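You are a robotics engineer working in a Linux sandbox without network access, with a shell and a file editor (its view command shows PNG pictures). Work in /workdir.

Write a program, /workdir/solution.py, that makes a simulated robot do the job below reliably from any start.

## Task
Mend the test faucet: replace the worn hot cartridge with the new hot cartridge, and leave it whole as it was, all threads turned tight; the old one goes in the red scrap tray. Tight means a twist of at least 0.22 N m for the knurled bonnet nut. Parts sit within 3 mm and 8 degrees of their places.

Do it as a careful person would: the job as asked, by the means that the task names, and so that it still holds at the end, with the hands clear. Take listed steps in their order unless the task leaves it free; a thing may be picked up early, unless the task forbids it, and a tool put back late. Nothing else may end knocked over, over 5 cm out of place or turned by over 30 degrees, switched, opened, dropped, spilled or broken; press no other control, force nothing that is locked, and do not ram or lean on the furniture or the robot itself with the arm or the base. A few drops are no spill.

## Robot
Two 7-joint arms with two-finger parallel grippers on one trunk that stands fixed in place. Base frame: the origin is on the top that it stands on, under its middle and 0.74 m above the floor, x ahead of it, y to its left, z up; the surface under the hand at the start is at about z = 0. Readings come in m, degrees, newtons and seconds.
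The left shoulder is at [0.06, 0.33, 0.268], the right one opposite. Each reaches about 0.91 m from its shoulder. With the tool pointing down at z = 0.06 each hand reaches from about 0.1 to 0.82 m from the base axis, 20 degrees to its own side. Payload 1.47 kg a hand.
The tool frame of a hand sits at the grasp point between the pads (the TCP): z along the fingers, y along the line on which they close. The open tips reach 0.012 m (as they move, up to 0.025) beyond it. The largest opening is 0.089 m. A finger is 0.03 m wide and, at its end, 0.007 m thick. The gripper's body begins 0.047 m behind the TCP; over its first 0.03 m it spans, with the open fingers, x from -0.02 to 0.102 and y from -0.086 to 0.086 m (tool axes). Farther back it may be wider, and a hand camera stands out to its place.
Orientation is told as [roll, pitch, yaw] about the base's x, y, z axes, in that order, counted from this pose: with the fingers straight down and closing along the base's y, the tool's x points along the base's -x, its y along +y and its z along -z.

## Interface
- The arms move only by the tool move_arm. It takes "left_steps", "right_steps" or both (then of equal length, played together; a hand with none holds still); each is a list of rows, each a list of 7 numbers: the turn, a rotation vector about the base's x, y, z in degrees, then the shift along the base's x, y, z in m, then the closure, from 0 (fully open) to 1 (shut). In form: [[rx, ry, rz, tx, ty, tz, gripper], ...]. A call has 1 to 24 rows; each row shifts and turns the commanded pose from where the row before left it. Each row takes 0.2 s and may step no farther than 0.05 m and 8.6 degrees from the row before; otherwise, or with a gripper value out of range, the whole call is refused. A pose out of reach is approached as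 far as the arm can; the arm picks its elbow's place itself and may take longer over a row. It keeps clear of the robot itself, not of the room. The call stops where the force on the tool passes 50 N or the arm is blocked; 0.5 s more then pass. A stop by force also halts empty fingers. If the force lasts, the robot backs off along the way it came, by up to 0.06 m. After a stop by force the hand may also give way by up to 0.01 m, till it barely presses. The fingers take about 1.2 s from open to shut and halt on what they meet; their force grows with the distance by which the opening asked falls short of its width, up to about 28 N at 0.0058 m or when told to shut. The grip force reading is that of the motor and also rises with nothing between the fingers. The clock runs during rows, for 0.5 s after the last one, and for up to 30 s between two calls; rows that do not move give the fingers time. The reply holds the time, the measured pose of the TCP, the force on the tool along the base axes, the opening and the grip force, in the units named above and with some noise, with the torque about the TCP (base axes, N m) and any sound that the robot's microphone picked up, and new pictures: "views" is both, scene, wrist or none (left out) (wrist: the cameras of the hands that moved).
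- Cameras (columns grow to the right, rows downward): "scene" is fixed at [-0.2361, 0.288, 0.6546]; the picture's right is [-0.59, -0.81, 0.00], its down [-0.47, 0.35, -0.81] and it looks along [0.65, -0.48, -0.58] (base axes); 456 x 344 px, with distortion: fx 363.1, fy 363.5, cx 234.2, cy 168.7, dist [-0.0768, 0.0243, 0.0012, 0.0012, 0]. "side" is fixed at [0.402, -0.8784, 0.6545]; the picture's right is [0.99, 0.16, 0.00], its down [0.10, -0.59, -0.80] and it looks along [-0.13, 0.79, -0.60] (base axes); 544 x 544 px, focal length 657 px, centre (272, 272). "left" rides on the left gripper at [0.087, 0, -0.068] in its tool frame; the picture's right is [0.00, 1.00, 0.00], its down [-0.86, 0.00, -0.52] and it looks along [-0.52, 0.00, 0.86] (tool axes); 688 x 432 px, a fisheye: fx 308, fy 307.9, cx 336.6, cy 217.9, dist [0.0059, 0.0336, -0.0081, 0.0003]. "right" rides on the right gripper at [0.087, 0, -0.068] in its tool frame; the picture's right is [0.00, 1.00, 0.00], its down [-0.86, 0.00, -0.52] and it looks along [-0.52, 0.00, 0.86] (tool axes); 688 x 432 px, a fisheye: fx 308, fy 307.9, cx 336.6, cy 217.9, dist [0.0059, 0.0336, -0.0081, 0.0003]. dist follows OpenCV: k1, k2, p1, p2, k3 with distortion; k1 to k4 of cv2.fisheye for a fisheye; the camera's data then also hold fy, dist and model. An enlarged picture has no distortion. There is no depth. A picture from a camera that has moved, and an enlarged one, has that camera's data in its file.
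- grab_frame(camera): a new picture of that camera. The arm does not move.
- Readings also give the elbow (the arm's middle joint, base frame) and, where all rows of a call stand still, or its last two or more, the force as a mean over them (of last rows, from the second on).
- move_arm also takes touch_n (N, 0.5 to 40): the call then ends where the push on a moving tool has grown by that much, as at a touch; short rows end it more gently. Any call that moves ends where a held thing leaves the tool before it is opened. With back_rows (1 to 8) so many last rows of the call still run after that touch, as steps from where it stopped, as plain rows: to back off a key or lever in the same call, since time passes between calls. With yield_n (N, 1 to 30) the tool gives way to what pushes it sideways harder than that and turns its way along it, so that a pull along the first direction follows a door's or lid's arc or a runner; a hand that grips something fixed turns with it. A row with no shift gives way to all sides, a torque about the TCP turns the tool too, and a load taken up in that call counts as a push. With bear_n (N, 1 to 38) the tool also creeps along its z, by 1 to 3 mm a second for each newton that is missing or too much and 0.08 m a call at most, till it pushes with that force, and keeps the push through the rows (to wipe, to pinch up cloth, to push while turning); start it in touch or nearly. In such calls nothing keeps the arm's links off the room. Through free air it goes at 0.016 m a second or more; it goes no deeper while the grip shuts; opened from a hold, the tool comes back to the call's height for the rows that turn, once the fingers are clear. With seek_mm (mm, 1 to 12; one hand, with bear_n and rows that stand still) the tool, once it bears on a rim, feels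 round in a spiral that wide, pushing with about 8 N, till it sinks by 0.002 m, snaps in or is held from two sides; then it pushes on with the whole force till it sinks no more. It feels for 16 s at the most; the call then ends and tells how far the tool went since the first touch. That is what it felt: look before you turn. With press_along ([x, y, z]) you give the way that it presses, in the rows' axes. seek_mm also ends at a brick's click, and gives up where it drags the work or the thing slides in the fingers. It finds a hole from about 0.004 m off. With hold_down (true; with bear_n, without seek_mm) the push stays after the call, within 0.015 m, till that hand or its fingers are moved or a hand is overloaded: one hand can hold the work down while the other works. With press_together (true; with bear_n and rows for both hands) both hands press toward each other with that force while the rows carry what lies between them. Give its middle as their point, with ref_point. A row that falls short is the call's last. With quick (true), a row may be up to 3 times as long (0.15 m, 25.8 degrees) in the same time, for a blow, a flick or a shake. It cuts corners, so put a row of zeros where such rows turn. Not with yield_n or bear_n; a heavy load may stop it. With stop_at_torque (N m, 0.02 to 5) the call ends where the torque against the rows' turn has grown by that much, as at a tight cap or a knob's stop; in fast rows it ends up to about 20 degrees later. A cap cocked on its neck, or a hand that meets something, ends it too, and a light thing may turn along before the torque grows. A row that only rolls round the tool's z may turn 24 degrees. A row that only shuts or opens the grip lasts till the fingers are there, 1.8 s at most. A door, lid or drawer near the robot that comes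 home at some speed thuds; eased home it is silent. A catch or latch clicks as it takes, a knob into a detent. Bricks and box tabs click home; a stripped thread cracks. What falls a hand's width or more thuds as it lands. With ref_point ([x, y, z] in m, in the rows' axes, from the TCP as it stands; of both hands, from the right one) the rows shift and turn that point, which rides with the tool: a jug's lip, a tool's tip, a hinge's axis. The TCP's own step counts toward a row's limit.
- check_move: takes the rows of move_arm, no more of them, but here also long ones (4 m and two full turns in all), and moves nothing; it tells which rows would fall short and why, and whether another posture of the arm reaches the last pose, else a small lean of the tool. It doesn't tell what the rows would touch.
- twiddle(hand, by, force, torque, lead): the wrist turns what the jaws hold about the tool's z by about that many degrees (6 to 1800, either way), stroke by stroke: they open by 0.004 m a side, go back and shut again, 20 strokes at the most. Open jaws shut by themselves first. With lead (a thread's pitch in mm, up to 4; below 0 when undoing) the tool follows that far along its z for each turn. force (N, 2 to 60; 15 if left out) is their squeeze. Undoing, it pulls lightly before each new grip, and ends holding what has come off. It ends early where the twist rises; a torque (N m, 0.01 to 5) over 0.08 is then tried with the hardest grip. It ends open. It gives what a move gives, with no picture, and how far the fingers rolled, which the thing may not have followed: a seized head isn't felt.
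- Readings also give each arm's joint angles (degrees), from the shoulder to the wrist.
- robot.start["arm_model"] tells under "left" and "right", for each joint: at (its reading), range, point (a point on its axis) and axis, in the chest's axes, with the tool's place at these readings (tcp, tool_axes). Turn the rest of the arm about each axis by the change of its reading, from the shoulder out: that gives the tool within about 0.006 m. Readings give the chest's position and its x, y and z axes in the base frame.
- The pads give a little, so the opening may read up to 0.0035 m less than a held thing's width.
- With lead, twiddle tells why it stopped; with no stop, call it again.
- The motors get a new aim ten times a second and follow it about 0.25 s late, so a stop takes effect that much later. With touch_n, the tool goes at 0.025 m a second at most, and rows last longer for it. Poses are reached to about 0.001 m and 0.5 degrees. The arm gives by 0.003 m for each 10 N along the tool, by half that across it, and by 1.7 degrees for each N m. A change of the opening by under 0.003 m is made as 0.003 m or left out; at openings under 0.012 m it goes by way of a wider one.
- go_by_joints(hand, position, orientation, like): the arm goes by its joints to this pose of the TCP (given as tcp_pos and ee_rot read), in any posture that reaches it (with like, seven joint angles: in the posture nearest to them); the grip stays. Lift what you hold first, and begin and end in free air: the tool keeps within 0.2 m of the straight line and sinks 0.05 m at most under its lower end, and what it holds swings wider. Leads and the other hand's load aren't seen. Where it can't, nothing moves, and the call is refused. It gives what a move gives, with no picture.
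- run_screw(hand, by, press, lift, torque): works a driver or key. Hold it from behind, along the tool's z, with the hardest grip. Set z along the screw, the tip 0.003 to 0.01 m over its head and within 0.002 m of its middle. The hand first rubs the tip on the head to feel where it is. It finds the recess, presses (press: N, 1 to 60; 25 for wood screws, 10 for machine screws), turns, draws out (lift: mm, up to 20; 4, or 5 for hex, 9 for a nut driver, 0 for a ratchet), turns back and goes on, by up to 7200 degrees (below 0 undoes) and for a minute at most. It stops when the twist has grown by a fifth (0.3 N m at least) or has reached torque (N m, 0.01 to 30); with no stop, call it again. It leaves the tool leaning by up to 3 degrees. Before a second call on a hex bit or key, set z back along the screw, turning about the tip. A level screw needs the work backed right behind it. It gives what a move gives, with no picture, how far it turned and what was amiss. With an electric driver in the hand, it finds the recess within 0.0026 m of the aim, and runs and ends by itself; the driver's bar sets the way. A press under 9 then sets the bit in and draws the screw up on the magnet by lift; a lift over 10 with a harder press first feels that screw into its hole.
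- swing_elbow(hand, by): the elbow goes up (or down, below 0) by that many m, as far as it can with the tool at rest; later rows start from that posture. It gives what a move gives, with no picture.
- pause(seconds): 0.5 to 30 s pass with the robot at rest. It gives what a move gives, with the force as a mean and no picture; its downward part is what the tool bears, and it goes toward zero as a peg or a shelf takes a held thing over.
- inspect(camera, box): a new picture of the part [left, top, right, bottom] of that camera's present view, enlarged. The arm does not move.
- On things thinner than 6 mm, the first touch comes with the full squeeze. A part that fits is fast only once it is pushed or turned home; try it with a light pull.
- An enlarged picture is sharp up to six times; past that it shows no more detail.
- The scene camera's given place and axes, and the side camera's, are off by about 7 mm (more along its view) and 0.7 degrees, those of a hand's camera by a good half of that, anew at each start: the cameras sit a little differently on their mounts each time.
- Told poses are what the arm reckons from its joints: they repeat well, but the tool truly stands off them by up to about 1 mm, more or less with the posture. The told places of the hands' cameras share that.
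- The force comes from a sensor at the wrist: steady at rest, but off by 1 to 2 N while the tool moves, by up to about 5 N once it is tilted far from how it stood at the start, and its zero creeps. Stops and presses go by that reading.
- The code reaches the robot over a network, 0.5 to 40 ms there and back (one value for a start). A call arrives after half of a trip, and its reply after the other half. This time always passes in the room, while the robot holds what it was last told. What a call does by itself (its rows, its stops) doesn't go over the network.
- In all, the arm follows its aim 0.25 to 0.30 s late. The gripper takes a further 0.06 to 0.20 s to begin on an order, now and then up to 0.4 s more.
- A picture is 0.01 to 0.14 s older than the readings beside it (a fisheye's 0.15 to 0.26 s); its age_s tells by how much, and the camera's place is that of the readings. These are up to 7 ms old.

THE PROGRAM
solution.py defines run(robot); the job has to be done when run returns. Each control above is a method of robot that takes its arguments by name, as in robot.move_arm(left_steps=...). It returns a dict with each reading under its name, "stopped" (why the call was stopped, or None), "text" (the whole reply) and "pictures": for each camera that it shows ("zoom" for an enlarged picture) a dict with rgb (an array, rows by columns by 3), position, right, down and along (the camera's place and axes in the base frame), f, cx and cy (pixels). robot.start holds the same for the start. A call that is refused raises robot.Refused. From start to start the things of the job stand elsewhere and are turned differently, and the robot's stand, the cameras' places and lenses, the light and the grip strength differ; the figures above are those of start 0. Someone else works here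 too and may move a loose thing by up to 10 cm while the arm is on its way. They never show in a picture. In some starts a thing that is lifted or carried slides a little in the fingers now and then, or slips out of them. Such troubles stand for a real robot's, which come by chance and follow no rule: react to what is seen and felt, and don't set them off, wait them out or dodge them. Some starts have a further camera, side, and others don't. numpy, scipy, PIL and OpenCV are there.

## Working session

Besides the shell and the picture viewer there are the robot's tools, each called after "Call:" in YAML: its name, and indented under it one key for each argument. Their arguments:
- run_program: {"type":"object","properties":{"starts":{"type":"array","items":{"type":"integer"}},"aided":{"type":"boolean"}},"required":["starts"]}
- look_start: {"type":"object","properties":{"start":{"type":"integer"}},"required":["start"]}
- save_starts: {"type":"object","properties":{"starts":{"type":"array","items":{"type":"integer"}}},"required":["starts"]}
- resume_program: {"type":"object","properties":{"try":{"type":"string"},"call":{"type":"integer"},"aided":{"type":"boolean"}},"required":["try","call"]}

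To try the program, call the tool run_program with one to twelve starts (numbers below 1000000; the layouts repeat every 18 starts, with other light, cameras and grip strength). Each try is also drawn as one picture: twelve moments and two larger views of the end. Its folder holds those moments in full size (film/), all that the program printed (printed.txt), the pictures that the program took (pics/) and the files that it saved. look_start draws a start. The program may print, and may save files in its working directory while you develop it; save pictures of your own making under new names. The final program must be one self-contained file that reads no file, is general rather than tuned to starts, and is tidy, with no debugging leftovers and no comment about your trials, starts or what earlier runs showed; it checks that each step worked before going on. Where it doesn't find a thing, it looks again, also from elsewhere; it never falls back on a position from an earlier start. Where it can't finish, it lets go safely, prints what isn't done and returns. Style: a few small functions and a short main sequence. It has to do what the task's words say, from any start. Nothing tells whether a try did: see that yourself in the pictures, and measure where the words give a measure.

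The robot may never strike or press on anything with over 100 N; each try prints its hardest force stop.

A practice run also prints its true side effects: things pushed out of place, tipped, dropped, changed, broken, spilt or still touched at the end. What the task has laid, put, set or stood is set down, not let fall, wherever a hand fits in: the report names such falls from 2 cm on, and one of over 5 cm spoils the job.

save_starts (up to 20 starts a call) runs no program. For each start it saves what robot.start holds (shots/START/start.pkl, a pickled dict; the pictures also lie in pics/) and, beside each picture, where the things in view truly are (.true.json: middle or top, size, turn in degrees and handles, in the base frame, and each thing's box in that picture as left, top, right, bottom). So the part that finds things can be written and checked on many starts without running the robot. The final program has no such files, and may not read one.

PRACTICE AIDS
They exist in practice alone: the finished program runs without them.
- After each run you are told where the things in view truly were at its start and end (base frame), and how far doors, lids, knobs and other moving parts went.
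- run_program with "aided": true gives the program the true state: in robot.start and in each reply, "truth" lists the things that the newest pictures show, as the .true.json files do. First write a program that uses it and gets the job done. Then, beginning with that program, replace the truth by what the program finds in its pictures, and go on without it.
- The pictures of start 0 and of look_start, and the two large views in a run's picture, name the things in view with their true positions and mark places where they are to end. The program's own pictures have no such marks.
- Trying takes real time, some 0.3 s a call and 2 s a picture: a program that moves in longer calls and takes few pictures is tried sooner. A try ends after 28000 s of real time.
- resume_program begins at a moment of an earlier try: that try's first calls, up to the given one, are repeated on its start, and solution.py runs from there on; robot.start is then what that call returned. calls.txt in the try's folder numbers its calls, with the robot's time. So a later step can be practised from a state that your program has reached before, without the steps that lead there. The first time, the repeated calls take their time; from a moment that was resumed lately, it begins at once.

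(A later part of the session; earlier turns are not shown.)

```bash
cd /workdir/dev; cat b_see.py
```

```text
# ---------------------------------------------------------------- pictures

WARY = 0.6


class View:
    """A picture with its camera, set right by the mount's error (a shift and a turn in the camera's axes)."""

    def __init__(self, picture, mount=np.zeros(6)):
        self.picture, self.fields, self.window = picture, {}, lambda points: True
        self.tones = np.log(picture["rgb"].astype(np.float32) + 20)
        self.fisheye, self.focus = picture.get("model") == "fisheye", picture["f"]
        self.remount(mount)

    def remount(self, mount):
        told = np.array([self.picture[name] for name in ("right", "down", "along")])
        self.axes, self.eye = Rotation.from_rotvec(mount[3:]).as_matrix() @ told, self.picture["position"] + mount[:3] @ told
        return self

    def project(self, points):
        x, y, depth = np.moveaxis(np.float32(points - self.eye) @ np.float32(self.axes.T), -1, 0)
        off = np.hypot(x, y) + 1e-9
        bent = np.arctan2(off, depth) if self.fisheye else off / np.maximum(depth, 1e-3)
        terms = np.float32([1, *self.picture.get("dist", [])][:5 if self.fisheye else 3])
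        scale = self.focus * bent / off * np.polyval(terms[::-1], np.minimum(bent * bent, 2))
        return np.stack([self.picture["cx"] - 0.5 + scale * x, self.picture["cy"] - 0.5 + scale * y], -1)

    def sample(self, image, pixels):
        """The values of an image of the picture's size at these pixels; zero outside it."""
        rows = np.resize(np.float32(pixels), (pixels.size // 2048 + 1, 1024, 2))
        values = cv2.remap(image, rows, None, cv2.INTER_LINEAR).reshape(rows.size // 2, -1)
        return values[:pixels.size // 2].reshape(*pixels.shape[:-1], -1)

    def shows(self, points, margin=5):
        pixels = self.project(points)
        return ((pixels > margin) & (pixels < np.subtract(self.tones.shape[1::-1], margin))).all(-1)

    def tint(self, points, colour):
        """By how much one of red, green and blue outweighs the others at the points."""
        tones = self.sample(self.tones, self.project(points))
        return 1.5 * tones[..., colour] - 0.5 * tones.sum(-1)

    def edges(self, blur):
        """At each pixel the doubled angle of the edge there, as a vector that is about 1 long on any clear edge."""
        if not self.fields:
            image = cv2.GaussianBlur(self.tones, (0, 0), 0.7 if self.fisheye else 1.2)
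            field = np.square(cv2.Sobel(image, -1, 1, 0) + 1j * cv2.Sobel(image, -1, 0, 1)).sum(-1)
            size = np.sqrt(np.abs(field)) + 1e-3
            ridge = cv2.morphologyEx(size, cv2.MORPH_TOPHAT, np.ones((13, 13)))
            field *= (ridge / size) ** 2 / (cv2.dilate(size, np.ones((3, 3))) ** 2 + 8 * np.median(size) ** 2)
            self.fields[0] = np.float32(np.dstack([field.real, field.imag]))
        if blur not in self.fields:
            self.fields = {0: self.fields[0], blur: cv2.GaussianBlur(self.fields[0], (0, 0), blur) * float(np.hypot(1, blur / 1.3))}
        return self.fields[blur]

    def match(self, points, tangents, shown, slack):
        """For each set of points, how well edges through them lie on those of the picture, give or take slack metres.

        Matches that all run one way count for less, as any straight edge offers them.
        """
        blur = slack * self.focus / np.median(length(points[:, 0] - self.eye))
        pixels = self.project(points)
        ways = (self.project(points + 0.001 * tangents) - pixels) @ np.complex64([1, 1j])
        field = self.sample(self.edges(2 ** (round(2 * np.log2(blur)) / 2) if blur > 0.6 else 0), pixels)
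        sizes, ways = np.abs(ways), ways / (ways.conj() + 1e-9)
        weights = sizes * (shown & self.window(points))
        agree = weights * np.clip(-field[..., 0] * ways.real - field[..., 1] * ways.imag, -1, 1)
        return (agree.sum(-1) - WARY * np.abs((agree * ways).sum(-1))) / np.maximum(weights.sum(-1), 0.45 * sizes.sum(-1))


CAMERA = np.array([0.087, 0, -0.068])


class Eye:
    """The camera on a hand."""

    def __init__(self, arm):
        self.arm, self.mount = arm, np.zeros(6)
        self.first, self.place, self.axes = View(arm.robot.start["pictures"][arm.side]), arm.pose[:3], arm.axes

    def wide(self):
        self.arm.stay()
        return View(keep(self.arm, self.arm.robot.grab_frame(camera=self.arm.side))["pictures"][self.arm.side], self.mount)

    def close(self, point, radius=0.045):
        """An enlarged view of the ball round the point."""
        arm, first = self.arm, self.first.remount(self.mount)
        arm.stay()
        point = self.place + self.axes @ arm.axes.T @ (point - arm.pose[:3])
        half, size = first.focus * radius / length(point - first.eye), np.array(first.tones.shape[1::-1])
        pixel = np.clip(first.project(point), 20, size - 20)
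        box = np.r_[np.maximum(pixel - half, 0), np.minimum(pixel + half, size)].round().astype(int).tolist()
        return View(keep(arm, arm.robot.inspect(camera=arm.side, box=box))["pictures"]["zoom"], self.mount)


def climb(score, spread, slack, rounds=14):
    """The numbers near zero that score best, and their score; score takes many sets of them and a shrinking slack."""
    random, middle, scatter = np.random.default_rng(0), np.zeros(len(spread)), np.eye(len(spread))
    for now in np.geomspace(*slack, rounds):
        tries = random.multivariate_normal(middle, scatter, 150)
        best = tries[np.argsort(-score(tries * spread, now))[:12]]
        middle, scatter = best.mean(0), 0.25 * scatter + 0.45 * (best - middle).T @ (best - middle) / len(best)
    return middle * spread, score(middle[None] * spread, slack[1])[0]


def square_to(axis):
    """Two unit vectors square to the axis and to each other."""
    return np.linalg.svd([axis])[2][1:]


def peaks(points, scores, apart, count):
    """The indices of the best points that lie apart from each other."""
    scores, found = scores.copy(), []
    while len(found) < count and (scores > 0).any():
        found.append(np.argmax(scores))
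        scores[length(points - points[found[-1]]) < apart] = 0
    return found


def faucet_guesses(view):
    """Faucet frames, each with its merit, from pairs of a red and a blue cap at the knobs' height and distance."""
    xs, ys = np.arange(-0.1, 0.9, 0.002), np.arange(-0.7, 0.7, 0.002)
    points, reach = grid(xs, ys, [0.108]), length(grid(*[np.arange(-9, 10) * 0.002] * 2)).reshape(19, 19)
    cap, ring = reach < 0.008, (reach > 0.012) & (reach < 0.018)
    spots = []
    for colour in (0, 2):
        tint = view.tint(points, colour).reshape(len(xs), len(ys))
        merit = (cv2.filter2D(tint, -1, cap / cap.sum()) - cv2.dilate(tint, np.uint8(ring))).ravel() * view.shows(points)
        spots.append([(merit[i], points[i]) for i in peaks(points, merit, 0.02, 6)])
    return [(min(red, blue), Frame(hot, bearing(cold - hot))) for (red, hot), (blue, cold) in itertools.product(*spots)
            if abs(length(cold - hot) - 0.2) < 0.015]


def change(before, after, points):
    """How much the colour at the points differs between two rounds of views from the same poses."""
    found = []
    for pair in zip(before, after):
        old, new = (view.sample(cv2.GaussianBlur(view.tones, (0, 0), 1.5), view.project(points)) for view in pair)
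        shown = pair[0].shows(points) & pair[1].shows(points)
        found.append(length(new - old - np.median((new - old)[shown], 0)) * shown)
    return np.sort(found, 0)[-2]


def find_tray(views):
    """The frame of the red tray, from the view that shows it most nearly at its size; None if none does."""
    xs, ys = np.arange(-0.2, 1.0, 0.003), np.arange(-0.9, 0.9, 0.003)
    points, found = grid(xs, ys, [0.018]), []
    for view in views:
        tint = view.tint(points, 0)
        red = np.uint8(tint > np.median(tint[view.shows(points)]) + 0.5).reshape(len(xs), len(ys))
        red = cv2.morphologyEx(red, cv2.MORPH_OPEN, np.ones((5, 5)))
        for i in peaks(points, cv2.blur(np.float32(red), (25, 25)).ravel() - 0.5, 0.12, 3):
            middle, (a, b), yaw = cv2.minAreaRect(np.float32(points[(red.ravel() > 0) & (length(points - points[i]) < 0.1), :2]))
            found.append((np.hypot(max(a, b) - 0.12, min(a, b) - 0.09), Frame(middle, yaw if a > b else yaw + 90)))
    miss, tray = min(found, key=lambda entry: entry[0], default=(1, None))
    return tray if miss < 0.025 else None


def find_leaflet(views, faucet):
    """The frame of the leaflet behind the faucet, from its lower edge and its leaning sides."""
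    edge = np.linspace(0.05, 0.95, 14)[:, None]
    side, foot = np.array([0, 0.153, 0.265]), np.array([0.42, 0, 0])
    points = np.r_[edge * side - foot / 2, edge * side + foot / 2, (edge - 0.5) * foot]
    tangents = unit(np.repeat([side, side, foot], len(edge), 0))
    origins, found = faucet.world(grid(np.arange(-0.15, 0.4, 0.006), np.arange(0.06, 0.3, 0.006), [0])), []
    for yaw in faucet.yaw + np.arange(-24, 25, 2):
        axes = Frame(faucet.origin, yaw).axes
        scores = sum(view.match(origins[:, None] + points @ axes, tangents @ axes, np.ones(len(points), bool), 0.003) for view in views)
        found.append((scores.max(), Frame(origins[scores.argmax()], yaw)))
    return max(found, key=lambda entry: entry[0])[1]


def clutter(views, points):
    """How full of edges the pictures are at the points: the least of the views that show each, 1 where none does."""
    seen = [np.where(view.shows(points, 15), view.sample(cv2.GaussianBlur(length(view.edges(0)), (0, 0), 6), view.project(points))[:, 0], 1)
            for view in views]
    return np.min(seen, 0)


# ---------------------------------------------------------------- the parts

class Shape:
    """A round part, in mm. Rims: (radius, height, slopes of the faces that meet there). Walls: (radius, from, to).

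    Marks are the lines that show its spin, which repeat after period degrees.
    """

    def __init__(self, height, radius, rims, walls, marks=(), period=15):
        self.height, self.radius, self.rims, self.walls = height / 1000, radius / 1000, rims, walls
        self.marks, self.period = marks, period

    def rise(self, axis, way=UP):
        """How high the part's middle is over what it rests on, or how far the part reaches another way."""
        return self.height / 2 * abs(axis @ way) + self.radius * length(np.cross(axis, way))

    def outline(self, middles, axes, eye, gap):
        """Points, gap mm apart, on the edges of the part at each place; their tangents; which of them the eye sees."""
        rims = [(*rim, turn) for rim in self.rims for turn in np.linspace(0, 2 * np.pi, int(6.3 * rim[0] / gap) + 4)[1:]]
        walls = [(r, z, 0, 0, side) for r, low, high in self.walls for z in np.arange(low + gap / 4, high, gap) for side in (-1, 1)]
        r, z, *slopes, turn = np.array(rims + walls).T
        r, z, wall = r / 1000, z / 1000 - self.height / 2, np.arange(len(r)) >= len(rims)
        above = ((eye - middles) * axes).sum(-1)[:, None]
        aside = eye - middles - above * axes
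        far, frames = length(aside)[:, None], np.stack([unit(aside), np.cross(axes, unit(aside)), axes], 1)
        turn = np.where(wall, turn * np.arccos(np.minimum(r / (far + 1e-9), 1)), turn)
        cos, sin, zero = np.cos(turn), np.sin(turn), np.zeros_like(turn)
        facing = [np.cos(slope) * (far * cos - r) + np.sin(slope) * (above - z) > 0 for slope in np.radians(slopes)]
        points = middles[:, None] + np.stack([r * cos, r * sin, z + zero], -1) @ frames
        tangents = np.where(wall[:, None], UP, np.stack([-sin, cos, zero], -1)) @ frames
        return points, tangents, np.where(wall, far > 0.4 * np.abs(above), facing[0] | facing[1])

    def scores(self, views, middles, axes, slack):
        axes = np.broadcast_to(axes, middles.shape)
        return np.array([view.match(*self.outline(middles, axes, view.eye, 2 + 2000 * slack), slack) for view in views])

    def fit(self, views, middle, axis, shifts, tilts=(), slack=(0.0015, 0.0002), rounds=14):
        """Moves the part by any mix of the shifts, and its axis by the tilts, to fit the views: middle, axis and score."""
        moves = np.array([[*shift, 0, 0, 0] for shift in shifts] + [[0, 0, 0, *tilt] for tilt in tilts])
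        placed = lambda mixes: (middle + mixes @ moves[:, :3], unit(axis + mixes @ moves[:, 3:]))
        mix, score = climb(lambda mixes, now: self.scores(views, *placed(mixes), now).mean(0), np.ones(len(moves)), slack, rounds)
        return *placed(mix), score

    def search(self, views, middles, axes, pitch, moves, loose=False):
        """The best fit that starts from any of these places, which lie pitch apart. It may move, and if loose also tilt."""
        axes = np.broadcast_to(axes, middles.shape)
        scores = np.concatenate([self.scores(views, middles[i:i + 2000], axes[i:i + 2000], pitch / 2).mean(0) for i in range(0, len(axes), 2000)])
        fits = [self.fit(views, middles[i], axes[i], pitch / 2 * moves, 0.1 * square_to(axes[i]) if loose else (), (pitch / 2, 0.0003), 8)
                for i in peaks(np.c_[middles, 0.02 * axes], scores + 1, 2.7 * pitch, 10 if loose else 3)]
        return max(fits, key=lambda fit: fit[2])

    def spin(self, views, middle, axis, guess):
        """The part's own x axis: of the directions that fit its marks, the one nearest to the guess."""
        turns = np.arange(-self.period / 2, self.period / 2, 0.5) if self.marks else np.zeros(1)
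        xs = Rotation.from_rotvec(np.outer(turns, axis), degrees=True).apply(unit(np.cross(np.cross(axis, guess), axis) + 1e-6))
        if not self.marks:
            return xs[0]
        frames = np.stack([xs, np.cross(axis, xs), np.broadcast_to(axis, xs.shape)], 1)
        starts, ends = (np.concatenate([line[part] for line in self.marks]) for part in (slice(-1), slice(1, None)))
        points, tangents = middle + ((starts + ends) / 2000 - UP * self.height / 2) @ frames, unit(ends - starts) @ frames
        normals = (unit(starts * [1, 1, 0]) + 0.6 * UP * (starts[:, 2:] > 20)) @ frames
        return xs[np.argmax(sum(view.match(points, tangents, normals @ unit(view.eye - middle) > -0.3, 0.0002) for view in views))]


AROUND = np.arange(0, 361, 2.5)
FLUTES = [heading(AROUND) * (22.9 - 1.2 * heading(8 * AROUND)[:, :1]) + UP * z for z in (5, 21.3)]
LUGS = [np.linspace(a, b, 7) * [side, end, 1] for side in (-1, 1) for end in (-1, 1) for a, b in (
    ((2, 9.5, 22.6), (2, 13.5, 22.6)), ((2, 13.5, 22.6), (2, 13.5, 17)), ((2, 13.5, 22.6), (0, 13.5, 22.6)), ((2, 13.5, 17), (0, 13.5, 17)))]
KNOB = Shape(31, 23, [(9, 30.5, 90, 90), (11, 30.3, 90, 90), (20.1, 27.3, 90, 30), (17.8, 0, -90, -90), (6.3, 0, -90, -90)],
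             [(23, 6, 22)], FLUTES, 45)
SLEEVE = Shape(35, 24, [(7.4, 35, 90, 90), (21.1, 35, 90, 20), (23.1, 29, 20, 0), (23.1, 4.7, 0, 0), (25, 2.7, 45, 0),
                        (25, -0.4, 0, -90), (21.5, -0.4, -90, -90)], [(23.2, 6, 29)])
NUT = Shape(17, 19.5, [(6.8, 17, 90, 90), (18.7, 17, 90, 0), (19.2, -1.5, 0, -90), (16.9, -1.5, -90, -90)], [(19.5, 0, 16)])
CARTRIDGE = Shape(56, 10, [(3.4, 56, 90, 90), (6, 41.5, 90, 0), (9.7, 22.6, 90, 0), *[(9.6, z, 0, 0) for z in (14, 9, 6.6, 4)],
                           (8.5, 0, -45, -90)], [(9.7, 2, 22), (6, 24, 41), (4.3, 42, 55)], LUGS, 180)
KNOBS = np.array([[0, 0, 0.0925], [0.2, 0, 0.0925]])


def calibrate(views, faucet):
    """The error of the camera's mount and the faucet's frame, from the two knobs as these views show them."""
    sights = []
    for view, (k, knob) in itertools.product(views, enumerate(faucet.world(KNOBS))):
        if view.shows(knob, 30):
            ray = unit(knob - view.eye)
            across = unit(np.cross(ray, view.axes[1]))
            frame = np.array([across, np.cross(ray, across), ray])
            middle, _, score = KNOB.fit([view], knob, UP, frame * [[0.004], [0.004], [0.006]], slack=(0.003, 0.0002))
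            weights = 1 / np.array([0.0003, 0.0003, 0.01 if view.fisheye else 0.0005])
            sights += [(view, k, view.axes @ (middle - view.eye), weights[:, None] * frame @ view.axes.T)] * int(score > 0.3)
    if len(sights) < 4 or len({k for _, k, _, _ in sights}) < 2:
        raise Trouble("the knobs do not show")

    def misses(x):
        knobs = Frame(x[6:8], x[8]).world(KNOBS)
        errors = [weights @ (view.remount(x[:6]).axes @ (knobs[k] - view.eye) - seen) for view, k, seen, weights in sights]
        return np.r_[np.ravel(errors), x[:6] / [0.003, 0.003, 0.007, 0.004, 0.004, 0.004]]

    r = least_squares(misses, [0, 0, 0, 0, 0, 0, *faucet.origin[:2], faucet.yaw], loss="soft_l1")
    x = r.x
    say('cal', len(sights), 'rms %.2f' % np.sqrt(np.mean(r.fun ** 2)), (x[:3] * 1000).round(1), np.degrees(x[3:6]).round(2))  #DEV
    for view in views:
        view.remount(x[:6])
    return x[:6], Frame(x[6:8], x[8])
```

```bash
cd /workdir/dev; sed -n 1,330p c_job.py
```

```text
# ---------------------------------------------------------------- finding things

RESTS = np.r_[[UP, -UP], heading(np.arange(0, 360, 10)), *[unit(heading(np.arange(0, 360, 20)) + way) for way in (UP, -UP)]]
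STEM_TOP = 0.09


class Part:
    """A part of the valve, and where it was last known to be: its middle, its axis and its own x axis (mark).

    Seat is its underside's height on the valve. The pads take it across its girth, pinch over its underside, the tips
    keeping low over that; or in a rough grip of another width, to get it out of a corner. Balks are the yaws of failed grips.
    """

    def __init__(self, name, shape, seat, girth, pinch, low):
        self.name, self.shape, self.seat, self.girth, self.pinch, self.low = name, shape, seat, girth, pinch, low
        self.middle, self.axis, self.mark, self.width, self.balks = None, UP, heading(0), girth, []
        self.lost = self.fitted = self.rough = False

    def rod(self):
        half = self.axis * max(0, self.shape.height / 2 - self.shape.radius)
        return self.middle - half, self.middle + half, self.shape.radius + 0.004

    def balk(self, yaw):
        self.lost, self.balks = True, self.balks + [yaw]


class Scout:
    """Finds the faucet and what stands round it, sends the spare arm aside, and keeps track of the parts."""

    def __init__(self, robot):
        self.robot, self.room, self.outlooks = robot, Room(), None
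        arms = [Arm(robot, side, self.room) for side in ("left", "right")]
        self.spot_faucet(arms)
        self.arm, spare = sorted(arms, key=lambda arm: length(arm.base - self.room.faucet.world(BOARD[0])))
        self.eye = Eye(self.arm)
        self.stow(spare)
        self.first_views = self.survey()
        self.measure_room(self.first_views)

    def spot_faucet(self, arms):
        views = [View(picture) for picture in self.robot.start["pictures"].values()]
        for turn, arm in itertools.product((0, 90, 90, -270), arms):
            if self.guess_faucet(views):
                return
            arm.route([(0, [pose([*arm.aim[:2], 0.42], arm.aim[3] + turn)])])
            views = [Eye(arm).wide(), View(self.robot.grab_frame(camera="scene")["pictures"]["scene"])]
        raise Trouble("the faucet does not show")

    def guess_faucet(self, views):
        merit, faucet = max((guess for view in views for guess in faucet_guesses(view)), key=lambda guess: guess[0], default=(0, None))
        say('faucet merit %.2f' % merit, faucet and (faucet.origin, faucet.yaw))  #DEV
        if merit > 0.2:
            self.room.faucet = faucet
        return merit > 0.2

    def stow(self, arm):
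        side = np.sign(arm.base[1])
        arm.route([(30 * k, [pose(arm.base + 0.26 * heading(side * way) + 0.42 * UP, yaw)])
                   for k, way in enumerate((20, 0, -15)) for yaw in range(0, 360, 30)])
        tcp, axes, points, _ = arm.chain(arm.joints)
        bones = [*points[[1, 3, 5, 6]], tcp - 0.03 * axes[:, 2]]
        self.room.rods.update({f"spare arm {k}": (a, b, 0.06) for k, (a, b) in enumerate(zip(bones, bones[1:]))})

    def survey(self):
        """Four views from high over the hot valve, from the same poses each time."""
        arm, above, views = self.arm, self.room.faucet.origin + 0.33 * UP, []
        inward = bearing(arm.base - above)
        turns = np.copysign(1, wrap(arm.aim[3] - inward)) * np.array([135, 45, -45, -135])
        self.outlooks = self.outlooks or [[(abs(off), [pose(above, inward + turn + off)]) for off in (0, -20, 20, -40, 40)] for turn in turns]
        arm.jaws(OPEN)
        for options in self.outlooks:
            options[:] = [(0, arm.travel(options))]
            views.append(self.eye.wide())
        return views

    def elsewhere(self):
        """Pairs of views from other places round the faucet."""
        for u, v in itertools.product((0.35, 0.1, -0.15), (-0.2, 0.0)):
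            with contextlib.suppress(Trouble):
                yield self.look_twice(self.room.faucet.world([u, v, 0]), (0.3,), self.eye.wide)

    def look_twice(self, spot, distances, look):
        """Two views of the spot along rays that lie well apart, the fingers pointing at it from one of these distances."""
        options = [(200 * far + abs(tilt), backed(pose(spot, yaw, tilt), far))
                   for far, yaw, tilt in itertools.product(distances, range(0, 360, 20), (0, -20, -35, 20))]
        self.arm.travel([(cost, [p]) for cost, p in options])
        first = look()
        alike = lambda p: unit(p[:3] + tool_axes(p) @ CAMERA - spot) @ unit(first.eye - spot) > 0.91
        self.arm.travel([(cost + 500 * alike(p), [p]) for cost, p in options])
        return [first, look()]

    def measure_room(self, views):
        room = self.room
        self.guess_faucet(views)
        self.eye.mount, room.faucet = calibrate(views, room.faucet)
        room.rods["valve"] = (room.faucet.origin, room.faucet.origin + 0.048 * UP, 0.018)
        room.leaflet = find_leaflet(views, room.faucet)
        self.locate_tray(views)
        points = room.faucet.world(grid(np.arange(-0.36, 0.56, 0.005), np.arange(-0.36, 0.16, 0.005), [0]))
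        things = cKDTree(points[clutter(views, points) > 0.12])
        spots = room.faucet.world(grid(np.arange(-0.3, 0.5, 0.01), np.arange(-0.3, 0.1, 0.01), [0]))
        self.bare = spots[things.query(spots)[0] > 0.04]
        say('room', room.faucet.origin, room.faucet.yaw, 'leaflet', room.faucet.local(room.leaflet.origin), 'tray', room.faucet.local(room.tray.origin), 'bare', len(self.bare))  #DEV

    def locate_tray(self, views):
        for views in itertools.chain([views], self.elsewhere()):
            tray = find_tray(views)
            if tray:
                self.room.tray = tray
                return
        raise Trouble("the scrap tray does not show")

    def shun(self, point):
        """Gives up a place for setting things down."""
        self.bare = self.bare[length((self.bare - point)[:, :2]) > 0.03]

    def seat(self, part):
        return self.room.faucet.origin + UP * (part.seat + part.shape.height / 2)

    def on_valve(self, part):
        return length((part.middle - self.seat(part))[:2]) < 0.006 and part.middle[2] > 0.03

    def resting(self, part, spot, reach, pitch, axes):
        """Places (middles, axes) that the part may have come to rest at near the spot, those on the valve too."""
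        spots = spot * [1, 1, 0] + grid(*[np.arange(-reach, reach + 1e-6, pitch)] * 2, [0])
        spots = spots[length(spots - self.room.faucet.origin) > 0.015]
        spots[:, 2] = self.room.floor(spots)
        places = [(spots + UP * part.shape.rise(axis), np.tile(axis, (len(spots), 1))) for axis in axes]
        if length((spot - self.room.faucet.origin)[:2]) < reach + 0.01:
            stack = self.seat(part) + np.outer(np.arange(0, STEM_TOP - part.seat + 0.001, pitch), UP)
            places.append((stack, np.tile(UP, (len(stack), 1))))
        return [np.concatenate(arrays) for arrays in zip(*places)]

    def note(self, part, views, middle, axis, score):
        """Takes a fit as the part's place, if it is good enough; one that has the part leaning must be better."""
        part.lost = score < (0.36 if 0.2 < abs(axis[2]) < 0.99 else 0.26)
        truth_line(self, part, middle, axis, score)  #DEV
        if not part.lost:
            part.middle, part.axis, part.mark = middle, axis, part.shape.spin(views, middle, axis, part.mark)
            self.room.rods[part.name] = part.rod()
        return not part.lost

    def sight(self, part):
        """From where the hand is, checks that the part is about where it should be, and measures it there."""
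        views = [self.eye.close(part.middle)]
        if self.on_valve(part):
            places, moves = self.resting(part, self.seat(part), 0, 0.001, []), np.diag([0.3, 0.3, 1])
        else:
            places, moves = (part.middle + grid(*[np.arange(-0.012, 0.0121, 0.0015)] * 2, [0]), part.axis), np.eye(3)[:2]
        if not self.note(part, views, *part.shape.search(views, *places, 0.0015, moves)):
            raise Trouble(f"the {part.name} is not where it was")

    def examine(self, part, spot):
        """Looks closely at a spot from two sides; true if the part is there, however it lies."""
        spot = spot * [1, 1, 0] + UP * (0.02 + self.room.floor(spot))
        views = self.look_twice(spot, (0.11, 0.15, 0.2), lambda: self.eye.close(spot, 0.06))
        middle, axis, score = part.shape.search(views, *self.resting(part, spot, 0.021, 0.003, RESTS), 0.003, np.eye(3), loose=True)
        pile = self.room.stacked(middle)
        taken = pile and "valve" not in pile
        axis = UP * np.sign(axis[2]) if abs(axis[2]) > 0.99 else axis
        rest = self.room.floor(middle) + part.shape.rise(axis)
        middle[2] = rest if abs(middle[2] - rest) < 0.005 else middle[2]
        return self.note(part, views, middle, axis, 0 if taken else score)

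    def likely(self, part, views, before=None):
        """Spots worth a close look: where the table differs from the views before, and where something has the part's shape."""
        points = self.room.faucet.world(grid(np.arange(-0.4, 0.6, 0.002), np.arange(-0.4, 0.36, 0.002), [0]))
        points[:, 2] = self.room.floor(points)
        free = (self.room.distance(points + 0.012 * UP, ("board", "tray")) > 0.005) & (points[:, 0] > -0.06)
        spots = []
        if before:
            changed = cv2.GaussianBlur(np.float32(change(before, views, points + 0.012 * UP) * free).reshape(500, -1), (0, 0), 5).ravel()
            spots = sorted(points[peaks(points, changed - 0.12, 0.04, 12)], key=lambda spot: length(spot - part.middle))
            say('changed', [(self.room.faucet.local(points[i]).round(3).tolist(), round(float(changed[i]), 2)) for i in peaks(points, changed - 0.05, 0.04, 8)])  #DEV
        points = points[free & (points[:, 2] == 0) & (clutter(views, points) > 0.08)]
        scores = np.sort(part.shape.scores(views, points + UP * part.shape.rise(UP), UP, 0.001), 0)[-2:].mean(0)
        say('shaped', [(self.room.faucet.local(points[i]).round(3).tolist(), round(float(scores[i]), 2)) for i in peaks(points, scores, 0.03, 4)])  #DEV
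        return spots + list(points[peaks(points, scores, 0.03, 4)])

    def places_to_look(self, part):
        if part.middle is None:
            yield from self.likely(part, self.first_views)
        else:
            yield part.middle
            with contextlib.suppress(Trouble):
                yield from self.likely(part, self.survey(), self.first_views)
            yield self.seat(part)
        for views in self.elsewhere():
            yield from self.likely(part, views)[:2]

    def find(self, part):
        self.room.rods.pop(part.name, None)
        for spot in self.places_to_look(part):
            with contextlib.suppress(Trouble):
                if self.examine(part, spot):
                    return
        raise Trouble(f"the {part.name} is nowhere to be seen")


# ---------------------------------------------------------------- handling the parts

TILTS = (-35, 50)
STROKE = np.array([0, 0, 0.0005, 120, 0])
THREAD = 0.0045
TIGHT = 0.38
PLAY = 0.015
PUSH = 0.05
PUSHING_HANDS = [(0, 0), (0, -30), (180, 0), (180, 30), (180, 50), *itertools.product((90, 270), (0, -30, 30, 50))]


def righting_tilt(axis):
    """The hand's tilt that sets upright what has this axis in the tool frame; what is held endwise counts as lying."""
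    return np.degrees(np.arctan2(axis[0], -axis[2])) if abs(axis[1]) < 0.7 else 90.0


def drawn_off(p):
    """The pose from which the hand comes in to this one, and to which it leaves."""
    return backed(shifted(p, 0.015 * UP), 0.06 + 0.0005 * abs(p[4]))


class Fitter:
    """Takes the parts from place to place with one hand."""

    def __init__(self, robot):
        self.scout = Scout(robot)
        self.arm, self.room, self.held, self.random = self.scout.arm, self.scout.room, None, np.random.default_rng(0)
        self.knob = Part("knob", KNOB, 0.077, 0.0455, 0.0145, 0.002)
        self.sleeve = Part("trim sleeve", SLEEVE, 0.03, 0.045, 0.02, 0.006)
        self.nut = Part("bonnet nut", NUT, 0.042, 0.038, 0.0085, 0.002)
        self.worn, self.new = (Part(name, CARTRIDGE, 0.034, 0.012, 0.038, 0.025) for name in ("worn cartridge", "new cartridge"))
        for part in (self.knob, self.sleeve, self.nut, self.worn):
            part.middle, part.mark = self.scout.seat(part), self.room.faucet.axes[0]
            self.room.rods[part.name] = part.rod()

    def bring(self, part, place, arrived):
        """Works on until the part is seen to have arrived, taking it up again from wherever a mishap leaves it."""
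        for _ in range(24):
            if part.lost:
                self.scout.find(part)
            if not self.held and arrived(part):
                return
            try:
                (self.take if not self.held else self.park if part.rough else place)(part)
            except Trouble as trouble:
                print(f"With the {part.name}: {trouble}.")
                say('TROUBLE', part.name, trouble)  #DEV
                self.recover(part)
        raise Trouble(f"the {part.name} would not go to its place")

    def recover(self, part):
        """Frees the hand after a mishap, with the part if it is still held."""
        arm = self.arm
        self.scout.shun(arm.pose[:3])
        with contextlib.suppress(Trouble):
            arm.stay(3)
        if self.held and abs(arm.width - part.width) > 0.004:
            self.let_go(part)
            part.lost = True
        elif not self.held and arm.closure == 1:
            self.let_go(part)
        with contextlib.suppress(Trouble):
            arm.rise(max(0.01, 0.16 - arm.aim[2]), touch_n=15)
            if self.held:
                self.gauge(part)

    # ------------------------------------------------------------ taking

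    def approach(self, part, yaw, tilt=0, aside=0):
        """The poses that lead to the grip on the part, the grip last."""
        along = 0 if part.rough else max(part.pinch, part.low + 0.019 * length(part.axis[:2])) - part.shape.height / 2
        lowest = part.middle[2] - part.shape.rise(part.axis) + (part.low if part.axis[2] > 0.9 else 0.002)
        grip = kept_over(backed(pose(part.middle + along * part.axis + aside * heading(yaw), yaw, tilt), 0.013), lowest, part.width)
        return [drawn_off(grip), shifted(grip, 0.015 * UP), grip]

    def grips(self, part, slant):
        """The ways to take the part, as options for travel; best are those from which it can be set upright."""
        on_valve, level = self.scout.on_valve(part), abs(part.axis[2]) > 0.97
        first, step = (bearing(part.mark), 45 if part is self.knob and not part.rough else 15) if level else (bearing(part.axis) + slant, 180)
        tilts = [0] if on_valve else [0, -10, -20, -30, 10, 20, 30, 45, *[-42, 60] * part.rough]
        asides = np.array([0, -1, 1, -2, 2]) * (0.01 if part.shape is CARTRIDGE and slant != 90 else 0.006) if part.rough else [0]
        for yaw, tilt, aside in itertools.product(first + np.arange(0, 360, step), tilts, asides):
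            stops = self.approach(part, yaw, tilt, aside)
            stops += [stops[-1] + STROKE] * int(on_valve and part is self.nut)
            upright = 0 if part.rough else righting_tilt(part.axis @ tool_axes(stops[-1]))
            awry = abs(wrap((yaw + stops[-1][3]) / 2 - bearing(part.mark), 180 if part.shape is CARTRIDGE else 360))
            cost = 0.3 * awry + abs(tilt) + 2000 * abs(aside) + 200 * (abs(upright) > 5) + 5 * abs(upright - np.clip(upright, *TILTS))
            yield cost + 150 * sum(abs(wrap(yaw - balk, 180)) < 40 for balk in part.balks), stops

    def under(self, part):
        """The names of the part and of what it is on or in, which the fingers may come close to."""
        room, middle = self.room, part.middle
        return [part.name, *room.stacked(middle), *["tray"] * int(room.in_tray(middle)), *["board"] * int(room.on_board(middle))]

    def take(self, part):
        """Picks the part up by its proper grip, or else by a rough one at some slant to its axis; failing that, pushes it."""
        if self.scout.on_valve(part):
            return self.pick(part)
        for slant in ([None, None, 0] if abs(part.axis[2]) > 0.97 else [None, 0, 90, 25, -25, 55, -55])[len(part.balks):]:
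            with contextlib.suppress(NoWay):
                return self.pick(part, slant)
        self.push_clear(part)

    def reach_for(self, part, slant):
        """Brings the open fingers round the part, after a last look at it."""
        arm, middle, mark, part.rough = self.arm, part.middle, part.mark, slant is not None
        part.width = 2 * part.shape.rise(part.axis, heading(bearing(part.axis) + slant + 90)) if part.rough else part.girth
        arm.jaws(part.width + (0.01 if part.rough else PLAY))
        stops = arm.travel(list(self.grips(part, slant or 0)), self.under(part))
        self.scout.sight(part)
        turned = wrap(bearing(part.mark) - bearing(mark)) * (part is self.knob and part.axis[2] > 0.97)
        if length((part.middle - middle)[:2]) > 0.004 or abs(turned) > 8:
            raise Trouble("it has been moved")
        above, near, grip = stops[:3] + pose(part.middle - middle, turned)
        arm.move(above)
        if arm.move(near, touch_n=6) or arm.move(grip, 0.004, touch_n=6) and arm.pose[2] - grip[2] > 0.004:
            part.balk(grip[3])
            raise Trouble("the fingers met something on their way down")

    def pushes(self, part):
        """The ways to push the part along with the shut fingertips, as options for travel; best are those toward open ground."""
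        rise = part.shape.rise(part.axis)
        for way in range(0, 360, 15):
            track = part.middle + np.outer([0, PUSH / 3, PUSH], heading(way))
            gaps = np.minimum(*(self.room.distance(track + UP * height, self.under(part)) for height in (0, 0.09)))
            cost = 20000 * max(0, gaps[0] - gaps[1]) + 4000 * max(0, 0.08 - gaps[2]) + 1000 * max(0, 0.25 - length(track[2] - self.arm.base))
            for (turn, tilt), low in itertools.product(PUSHING_HANDS, (0.004 - rise, rise - 0.01)):
                behind = part.shape.rise(part.axis, heading(way)) + (0.011 if turn % 180 else 0.016)
                tip = pose(part.middle + UP * low - (behind + 0.003) * heading(way), way + turn, tilt)
```

```bash
cd /workdir/dev; sed -n 331,700p c_job.py; cat z_dev.py x_drop.py
```

```text
                start = kept_over(backed(tip, tip_reach(0)), tip[2], 0)
                yield cost + abs(tilt) + 500 * low + 100 * self.random.random(), [drawn_off(start), start, shifted(start, track[2] - track[0])]

    def push_clear(self, part):
        """Pushes a part that the fingers cannot get round to where there is more room."""
        arm = self.arm
        part.lost, part.balks = True, []
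        arm.jaws(0)
        _, start, end = arm.travel(list(self.pushes(part)), self.under(part))
        if not arm.move(start, 0.01, touch_n=6):
            arm.move(end, 0.01, touch_n=8)
            part.middle = part.middle + (arm.aim - start)[:3]
            arm.move(arm.aim + 0.15 * (start - end))
        arm.move(drawn_off(arm.aim))

    def pick(self, part, slant=None):
        self.reach_for(part, slant)
        arm, grip, on_valve = self.arm, self.arm.aim, self.scout.on_valve(part)
        self.grip(part)
        self.in_hand = np.array([part.middle - arm.pose[:3], part.axis, part.mark]) @ arm.axes * [[1, on_valve, 1], [1, 1, 1], [1, 1, 1]]
        if on_valve and part is self.nut:
            self.unscrew(part, grip)
        self.held, self.tilt, part.fitted, part.balks = part, grip[4], False, []
        self.room.rods.pop(part.name, None)
        self.scout.shun(part.middle)
        arm.load = np.array([[*self.in_hand[0], max(part.shape.radius, part.shape.height / 2)]])
        arm.rise(0.01, 0.0025)
        arm.move(shifted(arm.aim, UP * (STEM_TOP + 0.02 - part.seat)) if on_valve else drawn_off(grip), 0.01)

    def grip(self, part):
        self.arm.jaws(0)
        if part.rough and self.arm.width > 0.005:
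            part.width = self.arm.width
        if abs(self.arm.width - part.width) > 0.004:
            part.balk(self.arm.aim[3])
            raise Trouble("the fingers did not close on it")

    def unscrew(self, nut, grip):
        """Undoes the nut stroke by stroke, until it follows a light pull."""
        arm = self.arm
        for _ in range(16):
            arm.move(grip + STROKE, turn=20)
            grip, nut.middle = shifted(grip, STROKE[:3]), nut.middle + STROKE[:3]
            if nut.middle[2] - self.scout.seat(nut)[2] > 0.003:
                arm.rise(0.003, 0.0015)
                arm.stay(3)
                if arm.force[2] > -3:
                    return
                arm.rise(-0.003)
            arm.jaws(nut.width + 0.01)
            arm.move(grip, turn=20)
            self.grip(nut)
        raise Trouble("it does not come off its thread")

    # ------------------------------------------------------------ setting down

    def carrying(self, middle, yaw, tilt):
        """The hand's pose that has the held part's middle at this point."""
        hand = pose(middle, yaw, tilt)
        return shifted(hand, -tool_axes(hand) @ self.in_hand[0])

    def let_go(self, part):
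        if self.held:
            part.middle, part.axis, part.mark = self.in_hand @ self.arm.axes.T + [self.arm.pose[:3], 0 * UP, 0 * UP]
        self.held, self.arm.load = None, np.zeros((0, 4))
        self.arm.jaws(part.width + PLAY)

    def set_down(self, part, spots, tilts, skip=()):
        """Stands or lays the held part on the best of the spots; spots and tilts come with their costs."""
        arm, options = self.arm, []
        for (far, spot), (odd, tilt), yaw in itertools.product(spots, tilts, range(0, 360, 30)):
            axis = tool_axes(pose(spot, yaw, tilt)) @ self.in_hand[1]
            down = kept_over(self.carrying(spot + UP * part.shape.rise(axis), yaw, tilt), spot[2] + 0.002, arm.width)
            again = pose(spot + 0.035 * UP, bearing(axis) + 180, -30)
            awkward = arm.strain(again) + 300 * (arm.clearance(again[None])[0] < 0.015) if abs(axis[2]) < 0.7 and not skip else 0
            options.append((far + odd + awkward, [shifted(down, 0.04 * UP), down, drawn_off(down), shifted(drawn_off(down), 0.05 * UP)]))
        down = arm.travel(options, skip, part.width + PLAY)[1]
        if arm.move(shifted(down, 0.009 * UP), touch_n=4) or not arm.rise(-0.02, 0.002, touch_n=3):
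            raise Trouble("it did not come down where it should")
        self.let_go(part)
        part.lost = True
        arm.move(drawn_off(arm.aim))
        if part.axis[2] > 0.997:
            part.axis, part.middle[2] = UP, self.room.floor(part.middle) + part.shape.rise(UP)
            self.scout.sight(part)

    def park(self, part):
        """Sets the part down on the bare table: upright, or on its side if it has to be turned over in two goes."""
        arm, room, spots = self.arm, self.room, self.scout.bare
        own, other, gaps = length(spots - arm.base), length(spots - arm.base * [1, -1, 1]), room.distance(spots + 0.02 * UP)
        cramped = np.maximum(0, [0.27 - own, own - 0.62, 0.24 - other, 0.16 - spots[:, 0], 3 * (0.07 - gaps)]).sum(0)
        costs, fit = 300 * length(spots - room.faucet.origin) + 1000 * cramped, (gaps > 0.05) & (own > 0.2) & (spots[:, 0] > 0.05)
        upright = righting_tilt(self.in_hand[1])
        wanted = upright if abs(upright - np.clip(upright, *TILTS)) < 22 else upright - np.copysign(90, upright)
        best = self.tilt if part.rough else np.clip(wanted, *TILTS)
        tilts = [(0, best)] + [(60, 0.9 * best), (400, wrap(upright, 90))] * int(abs(best) > 31)
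        self.set_down(part, [(costs[i], spots[i]) for i in peaks(spots, fit * (1000 - costs), 0.04, 25)], tilts)

    def parked(self, part):
        clear = self.room.distance(part.middle, [part.name]) > 0.04
        return clear and part.axis[2] > 0.97 and self.room.floor(part.middle) == 0

    def scrap(self, part):
        arm, room = self.arm, self.room
        arm.travel([(0, [pose(room.tray.origin + 0.2 * UP, yaw, arm.aim[4])]) for yaw in range(0, 360, 30)])
        self.scout.locate_tray([self.scout.eye.wide()])
        self.set_down(part, [(0, room.tray.origin + 0.004 * UP)], [(0, wrap(righting_tilt(self.in_hand[1]), 90))], ["tray"])
        arm.rise(0.08)
        self.scout.locate_tray([self.scout.eye.wide()])

    def scrapped(self, part):
        return self.room.in_tray(part.middle) and part.middle[2] < 0.04

    # ------------------------------------------------------------ fitting

    def gauge(self, part):
        """Measures where the part sits in the fingers, in case it has slid."""
        arm = self.arm
        view = self.scout.eye.close(arm.pose[:3] + arm.axes @ self.in_hand[0])
        view.window = lambda points: np.abs((points - arm.pose[:3]) @ arm.axes[:, 1]) < 0.45 * part.width
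        places = arm.pose[:3] + (self.in_hand[0] + grid(np.arange(-0.008, 0.0081, 0.001), [0], np.arange(-0.01, 0.0101, 0.001))) @ arm.axes.T
        middle, _, score = part.shape.search([view], places, arm.axes @ self.in_hand[1], 0.001, np.eye(3))
        truth_line(self.scout, part, middle, UP, score); say('GAUGE', (1000 * self.in_hand[0]).round(1), (1000 * (middle - arm.pose[:3]) @ arm.axes).round(1))  #DEV
        if score > 0.2:
            self.in_hand[0] = (middle - arm.pose[:3]) @ arm.axes

    def put_on(self, part):
        arm, seat, faucet = self.arm, self.scout.seat(part), self.room.faucet
        tilt = righting_tilt(self.in_hand[1])
        if abs(tilt) > 5:
            return self.park(part)
        own = faucet.yaw - bearing(tool_axes(pose(seat, 0, tilt)) @ self.in_hand[2])
        lift, options = UP * (STEM_TOP + 0.03 - part.seat), []
        for turn in np.arange(0, 360, part.shape.period):
            home = self.carrying(seat, own + turn, tilt)
            stops = [shifted(home, lift), home] + [home - STROKE] * int(part is self.nut)
            options.append((0.3 * abs(wrap((home + stops[-1])[3] / 2 - faucet.yaw)) + 40 * (turn > 0 and part is not self.nut), stops))
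        yaw = arm.travel(options, self.room.stacked(seat) + ["board"])[0][3]
        self.gauge(part)
        try:
            self.slide_on(part, self.carrying(seat, yaw, tilt))
        except Trouble:
            if abs(arm.width - part.width) > 0.004:
                raise
            arm.move(shifted(self.carrying(seat, yaw, tilt), lift), 0.005)
            return self.park(part)
        self.let_go(part)
        if part is self.nut:
            self.tighten(part, yaw)
        arm.rise(0.06)
        if part is self.knob:
            self.press_home(part)
        arm.move(self.approach(part, yaw)[0])
        self.scout.sight(part)
        part.fitted = True

    def slide_on(self, part, home):
        """Lowers the held part to its seat, feeling for the way in wherever it catches."""
        arm = self.arm
        first = 0.06 if part.shape is CARTRIDGE else STEM_TOP
        short = 0.003 + THREAD * (part is self.nut)
        arm.move(shifted(home, UP * (first + 0.006 - part.seat)), 0.01)
        for _ in range(5):
            arm.rise(home[2] - 0.004 - arm.aim[2], 0.003, touch_n=4)
            gap = arm.pose[2] - home[2]
            say('GAP', part.name, round(gap, 4), (1000 * (arm.pose - home)[:2]).round(1))  #DEV
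            if gap < short:
                return
            if part.shape is CARTRIDGE and gap < 0.008:
                arm.play(through([arm.aim + [0, 0, 0, turn, 0] for turn in (0, 12, -12, 0)], turn=2)[1:], bear_n=4)
            else:
                arm.stay(4, bear_n=6, seek_mm=3)
        raise Trouble("it does not slide on")

    def tighten(self, nut, yaw):
        """Runs the nut down stroke by stroke, and once it resists turns it on by degrees until the twist is enough."""
        arm, twists = self.arm, [0]
        for stroke in range(14):
            nut.middle, nut.axis = self.scout.seat(nut) + UP * max(0, THREAD - stroke * STROKE[2]), UP
            grip = self.approach(nut, yaw)[-1]
            arm.move(grip, turn=20)
            zero = arm.torque[2]
            self.grip(nut)
            while wrap(yaw - arm.aim[3] - STROKE[3] / 2) < STROKE[3] / 2 - 1:
                if twists[-1] < 0.1 and not arm.move(grip - STROKE, turn=10, stop_at_torque=0.15):
                    break
                arm.move(arm.aim - [0, 0, 0, 2, 0])
                twists.append(arm.torque[2] - zero)
                say('TWIST', round(twists[-1], 3))  #DEV
                if np.mean(twists[-2:]) > TIGHT:
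                    return arm.jaws(nut.width + PLAY)
            arm.jaws(nut.width + 0.01)
        raise Trouble("it does not get tight")

    def press_home(self, knob):
        """Presses on the knob with the shut fingertips until it snaps."""
        arm = self.arm
        arm.jaws(0)
        top = self.scout.seat(knob) + UP * (KNOB.height / 2 + tip_reach(0))
        arm.move(pose(top + 0.012 * UP, arm.aim[3]), 0.01)
        arm.rise(-0.016, 0.002, touch_n=4)
        arm.heard.clear()
        for _ in range(14):
            if "snap" in str(arm.heard) or arm.force[2] > 38:
                break
            arm.rise(-0.0015)
        arm.rise(0.03)
        arm.jaws(knob.width + PLAY)
        if "snap" not in str(arm.heard):
            raise Trouble("it did not snap home")

    def seated(self, part):
        return part.fitted and self.scout.on_valve(part) and part.middle[2] - self.scout.seat(part)[2] < 0.003

    def withdraw(self):
        """Sets down whatever is still held, and lifts the hand clear."""
        with contextlib.suppress(Trouble):
            if self.held:
                self.park(self.held)
        with contextlib.suppress(Trouble):
            if self.held:
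                self.arm.rise(-self.arm.aim[2], 0.005, touch_n=3)
                self.let_go(self.held)
            self.arm.rise(max(0.01, 0.25 - self.arm.aim[2]))


def run(robot):
    try:
        fitter = Fitter(robot)
        fitter.scout.find(fitter.new)
    except (Trouble, robot.Refused) as trouble:
        return print(f"Nothing is done: {trouble}.")
    steps = [(f"take off the {part.name}", part, fitter.park, fitter.parked) for part in (fitter.knob, fitter.sleeve, fitter.nut)]
    steps += [("scrap the worn cartridge", fitter.worn, fitter.scrap, fitter.scrapped)]
    steps += [(f"fit the {part.name}", part, fitter.put_on, fitter.seated) for part in (fitter.new, fitter.nut, fitter.sleeve, fitter.knob)]
    try:
        while steps:
            say('STEP', steps[0][0])  #DEV
            fitter.bring(*steps[0][1:])
            steps.pop(0)
        print("The faucet is mended.")
    except (Trouble, robot.Refused) as trouble:
        say(traceback.format_exc())  #DEV
        print(f"Stopped, as {trouble}. Not done: {', '.join(step[0] for step in steps)}.")
    fitter.withdraw()


import time, traceback, pickle, collections
np.set_printoptions(precision=4,suppress=True,linewidth=200)
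LOG=open('log.txt','w'); DATA=[]; WHY=collections.Counter(); TRUTH={}
TNAME={'knob':'hot knob','trim sleeve':'trim sleeve','bonnet nut':'knurled bonnet nut','worn cartridge':'worn hot cartridge','new cartridge':'hot cartridge'}
def say(*a): print(*a,file=LOG,flush=True)
def log(arm, r):
    arm.reply=r
    extra=[l[:230] for l in r['text'].split('\n') if not l.startswith(('left_','right_','chest','clock','truth','left joints','right joints'))]
    extra=[e.replace('the force on the tool changed by as much as was asked','TOUCH').split('; the commanded')[0] for e in extra]
    say(f"  {arm.side[0]} t={r['clock']:.1f}",arm.pose.round(4).tolist(),'F',arm.force.tolist(),'T',arm.torque.tolist(),'w',arm.width,'j',arm.joints.round().astype(int).tolist(),extra or '')
def keep(arm,r):
    TRUTH['now']=r.get('truth') or []; TRUTH['n']=TRUTH.get('n',0)+1
    say('PIC',TRUTH['n'],list(r['pictures']))
    return r
def truth_line(scout,part,middle,axis,score):
    ts=[t for t in TRUTH['now'] if t['name']==TNAME[part.name]]
    t=min(ts,key=lambda t:length(t['centre']-middle)) if ts else None
    say('FIT',part.name,'score %.2f'%score,(1000*scout.room.faucet.local(middle)).round(1),'axis',axis.round(2),'mark was %.0f'%bearing(part.mark),
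        t and f"err {(1000*(middle-t['centre'])).round(1)} yaw {t['yaw']} tilt {t['tilt']}")


DROP={'armed':False}
RNG=None
_bring,_play,_route=Fitter.bring,Arm.play,Arm.route
def bring(self,part,*a):
    global RNG
    RNG=RNG or np.random.default_rng(int(self.scout.robot.start['pictures']['scene']['rgb'].sum()))
    DROP.update(armed=RNG.random()<0.8,f=self)
    _bring(self,part,*a)
def play(self,path,**o):
    f=DROP.get('f')
    if DROP['armed'] and f.held and not o and len(path)>3 and length((path[-1]-path[0])[:2])>0.06:
        moving=[i for i in range(1,len(path)) if length((path[i]-path[0])[:2])>0.015]
        k=int(RNG.choice(moving)); DROP['armed']=False
        _play(self,path[:k+1]); say('EVENT drop',f.held.name,self.room.faucet.local(self.pose[:3]).round(3),self.pose[3:].round())
        self.jaws(0.075); self.jaws(0)
        raise Trouble('test drop')
    return _play(self,path,**o)
Fitter.bring,Arm.play=bring,play
```

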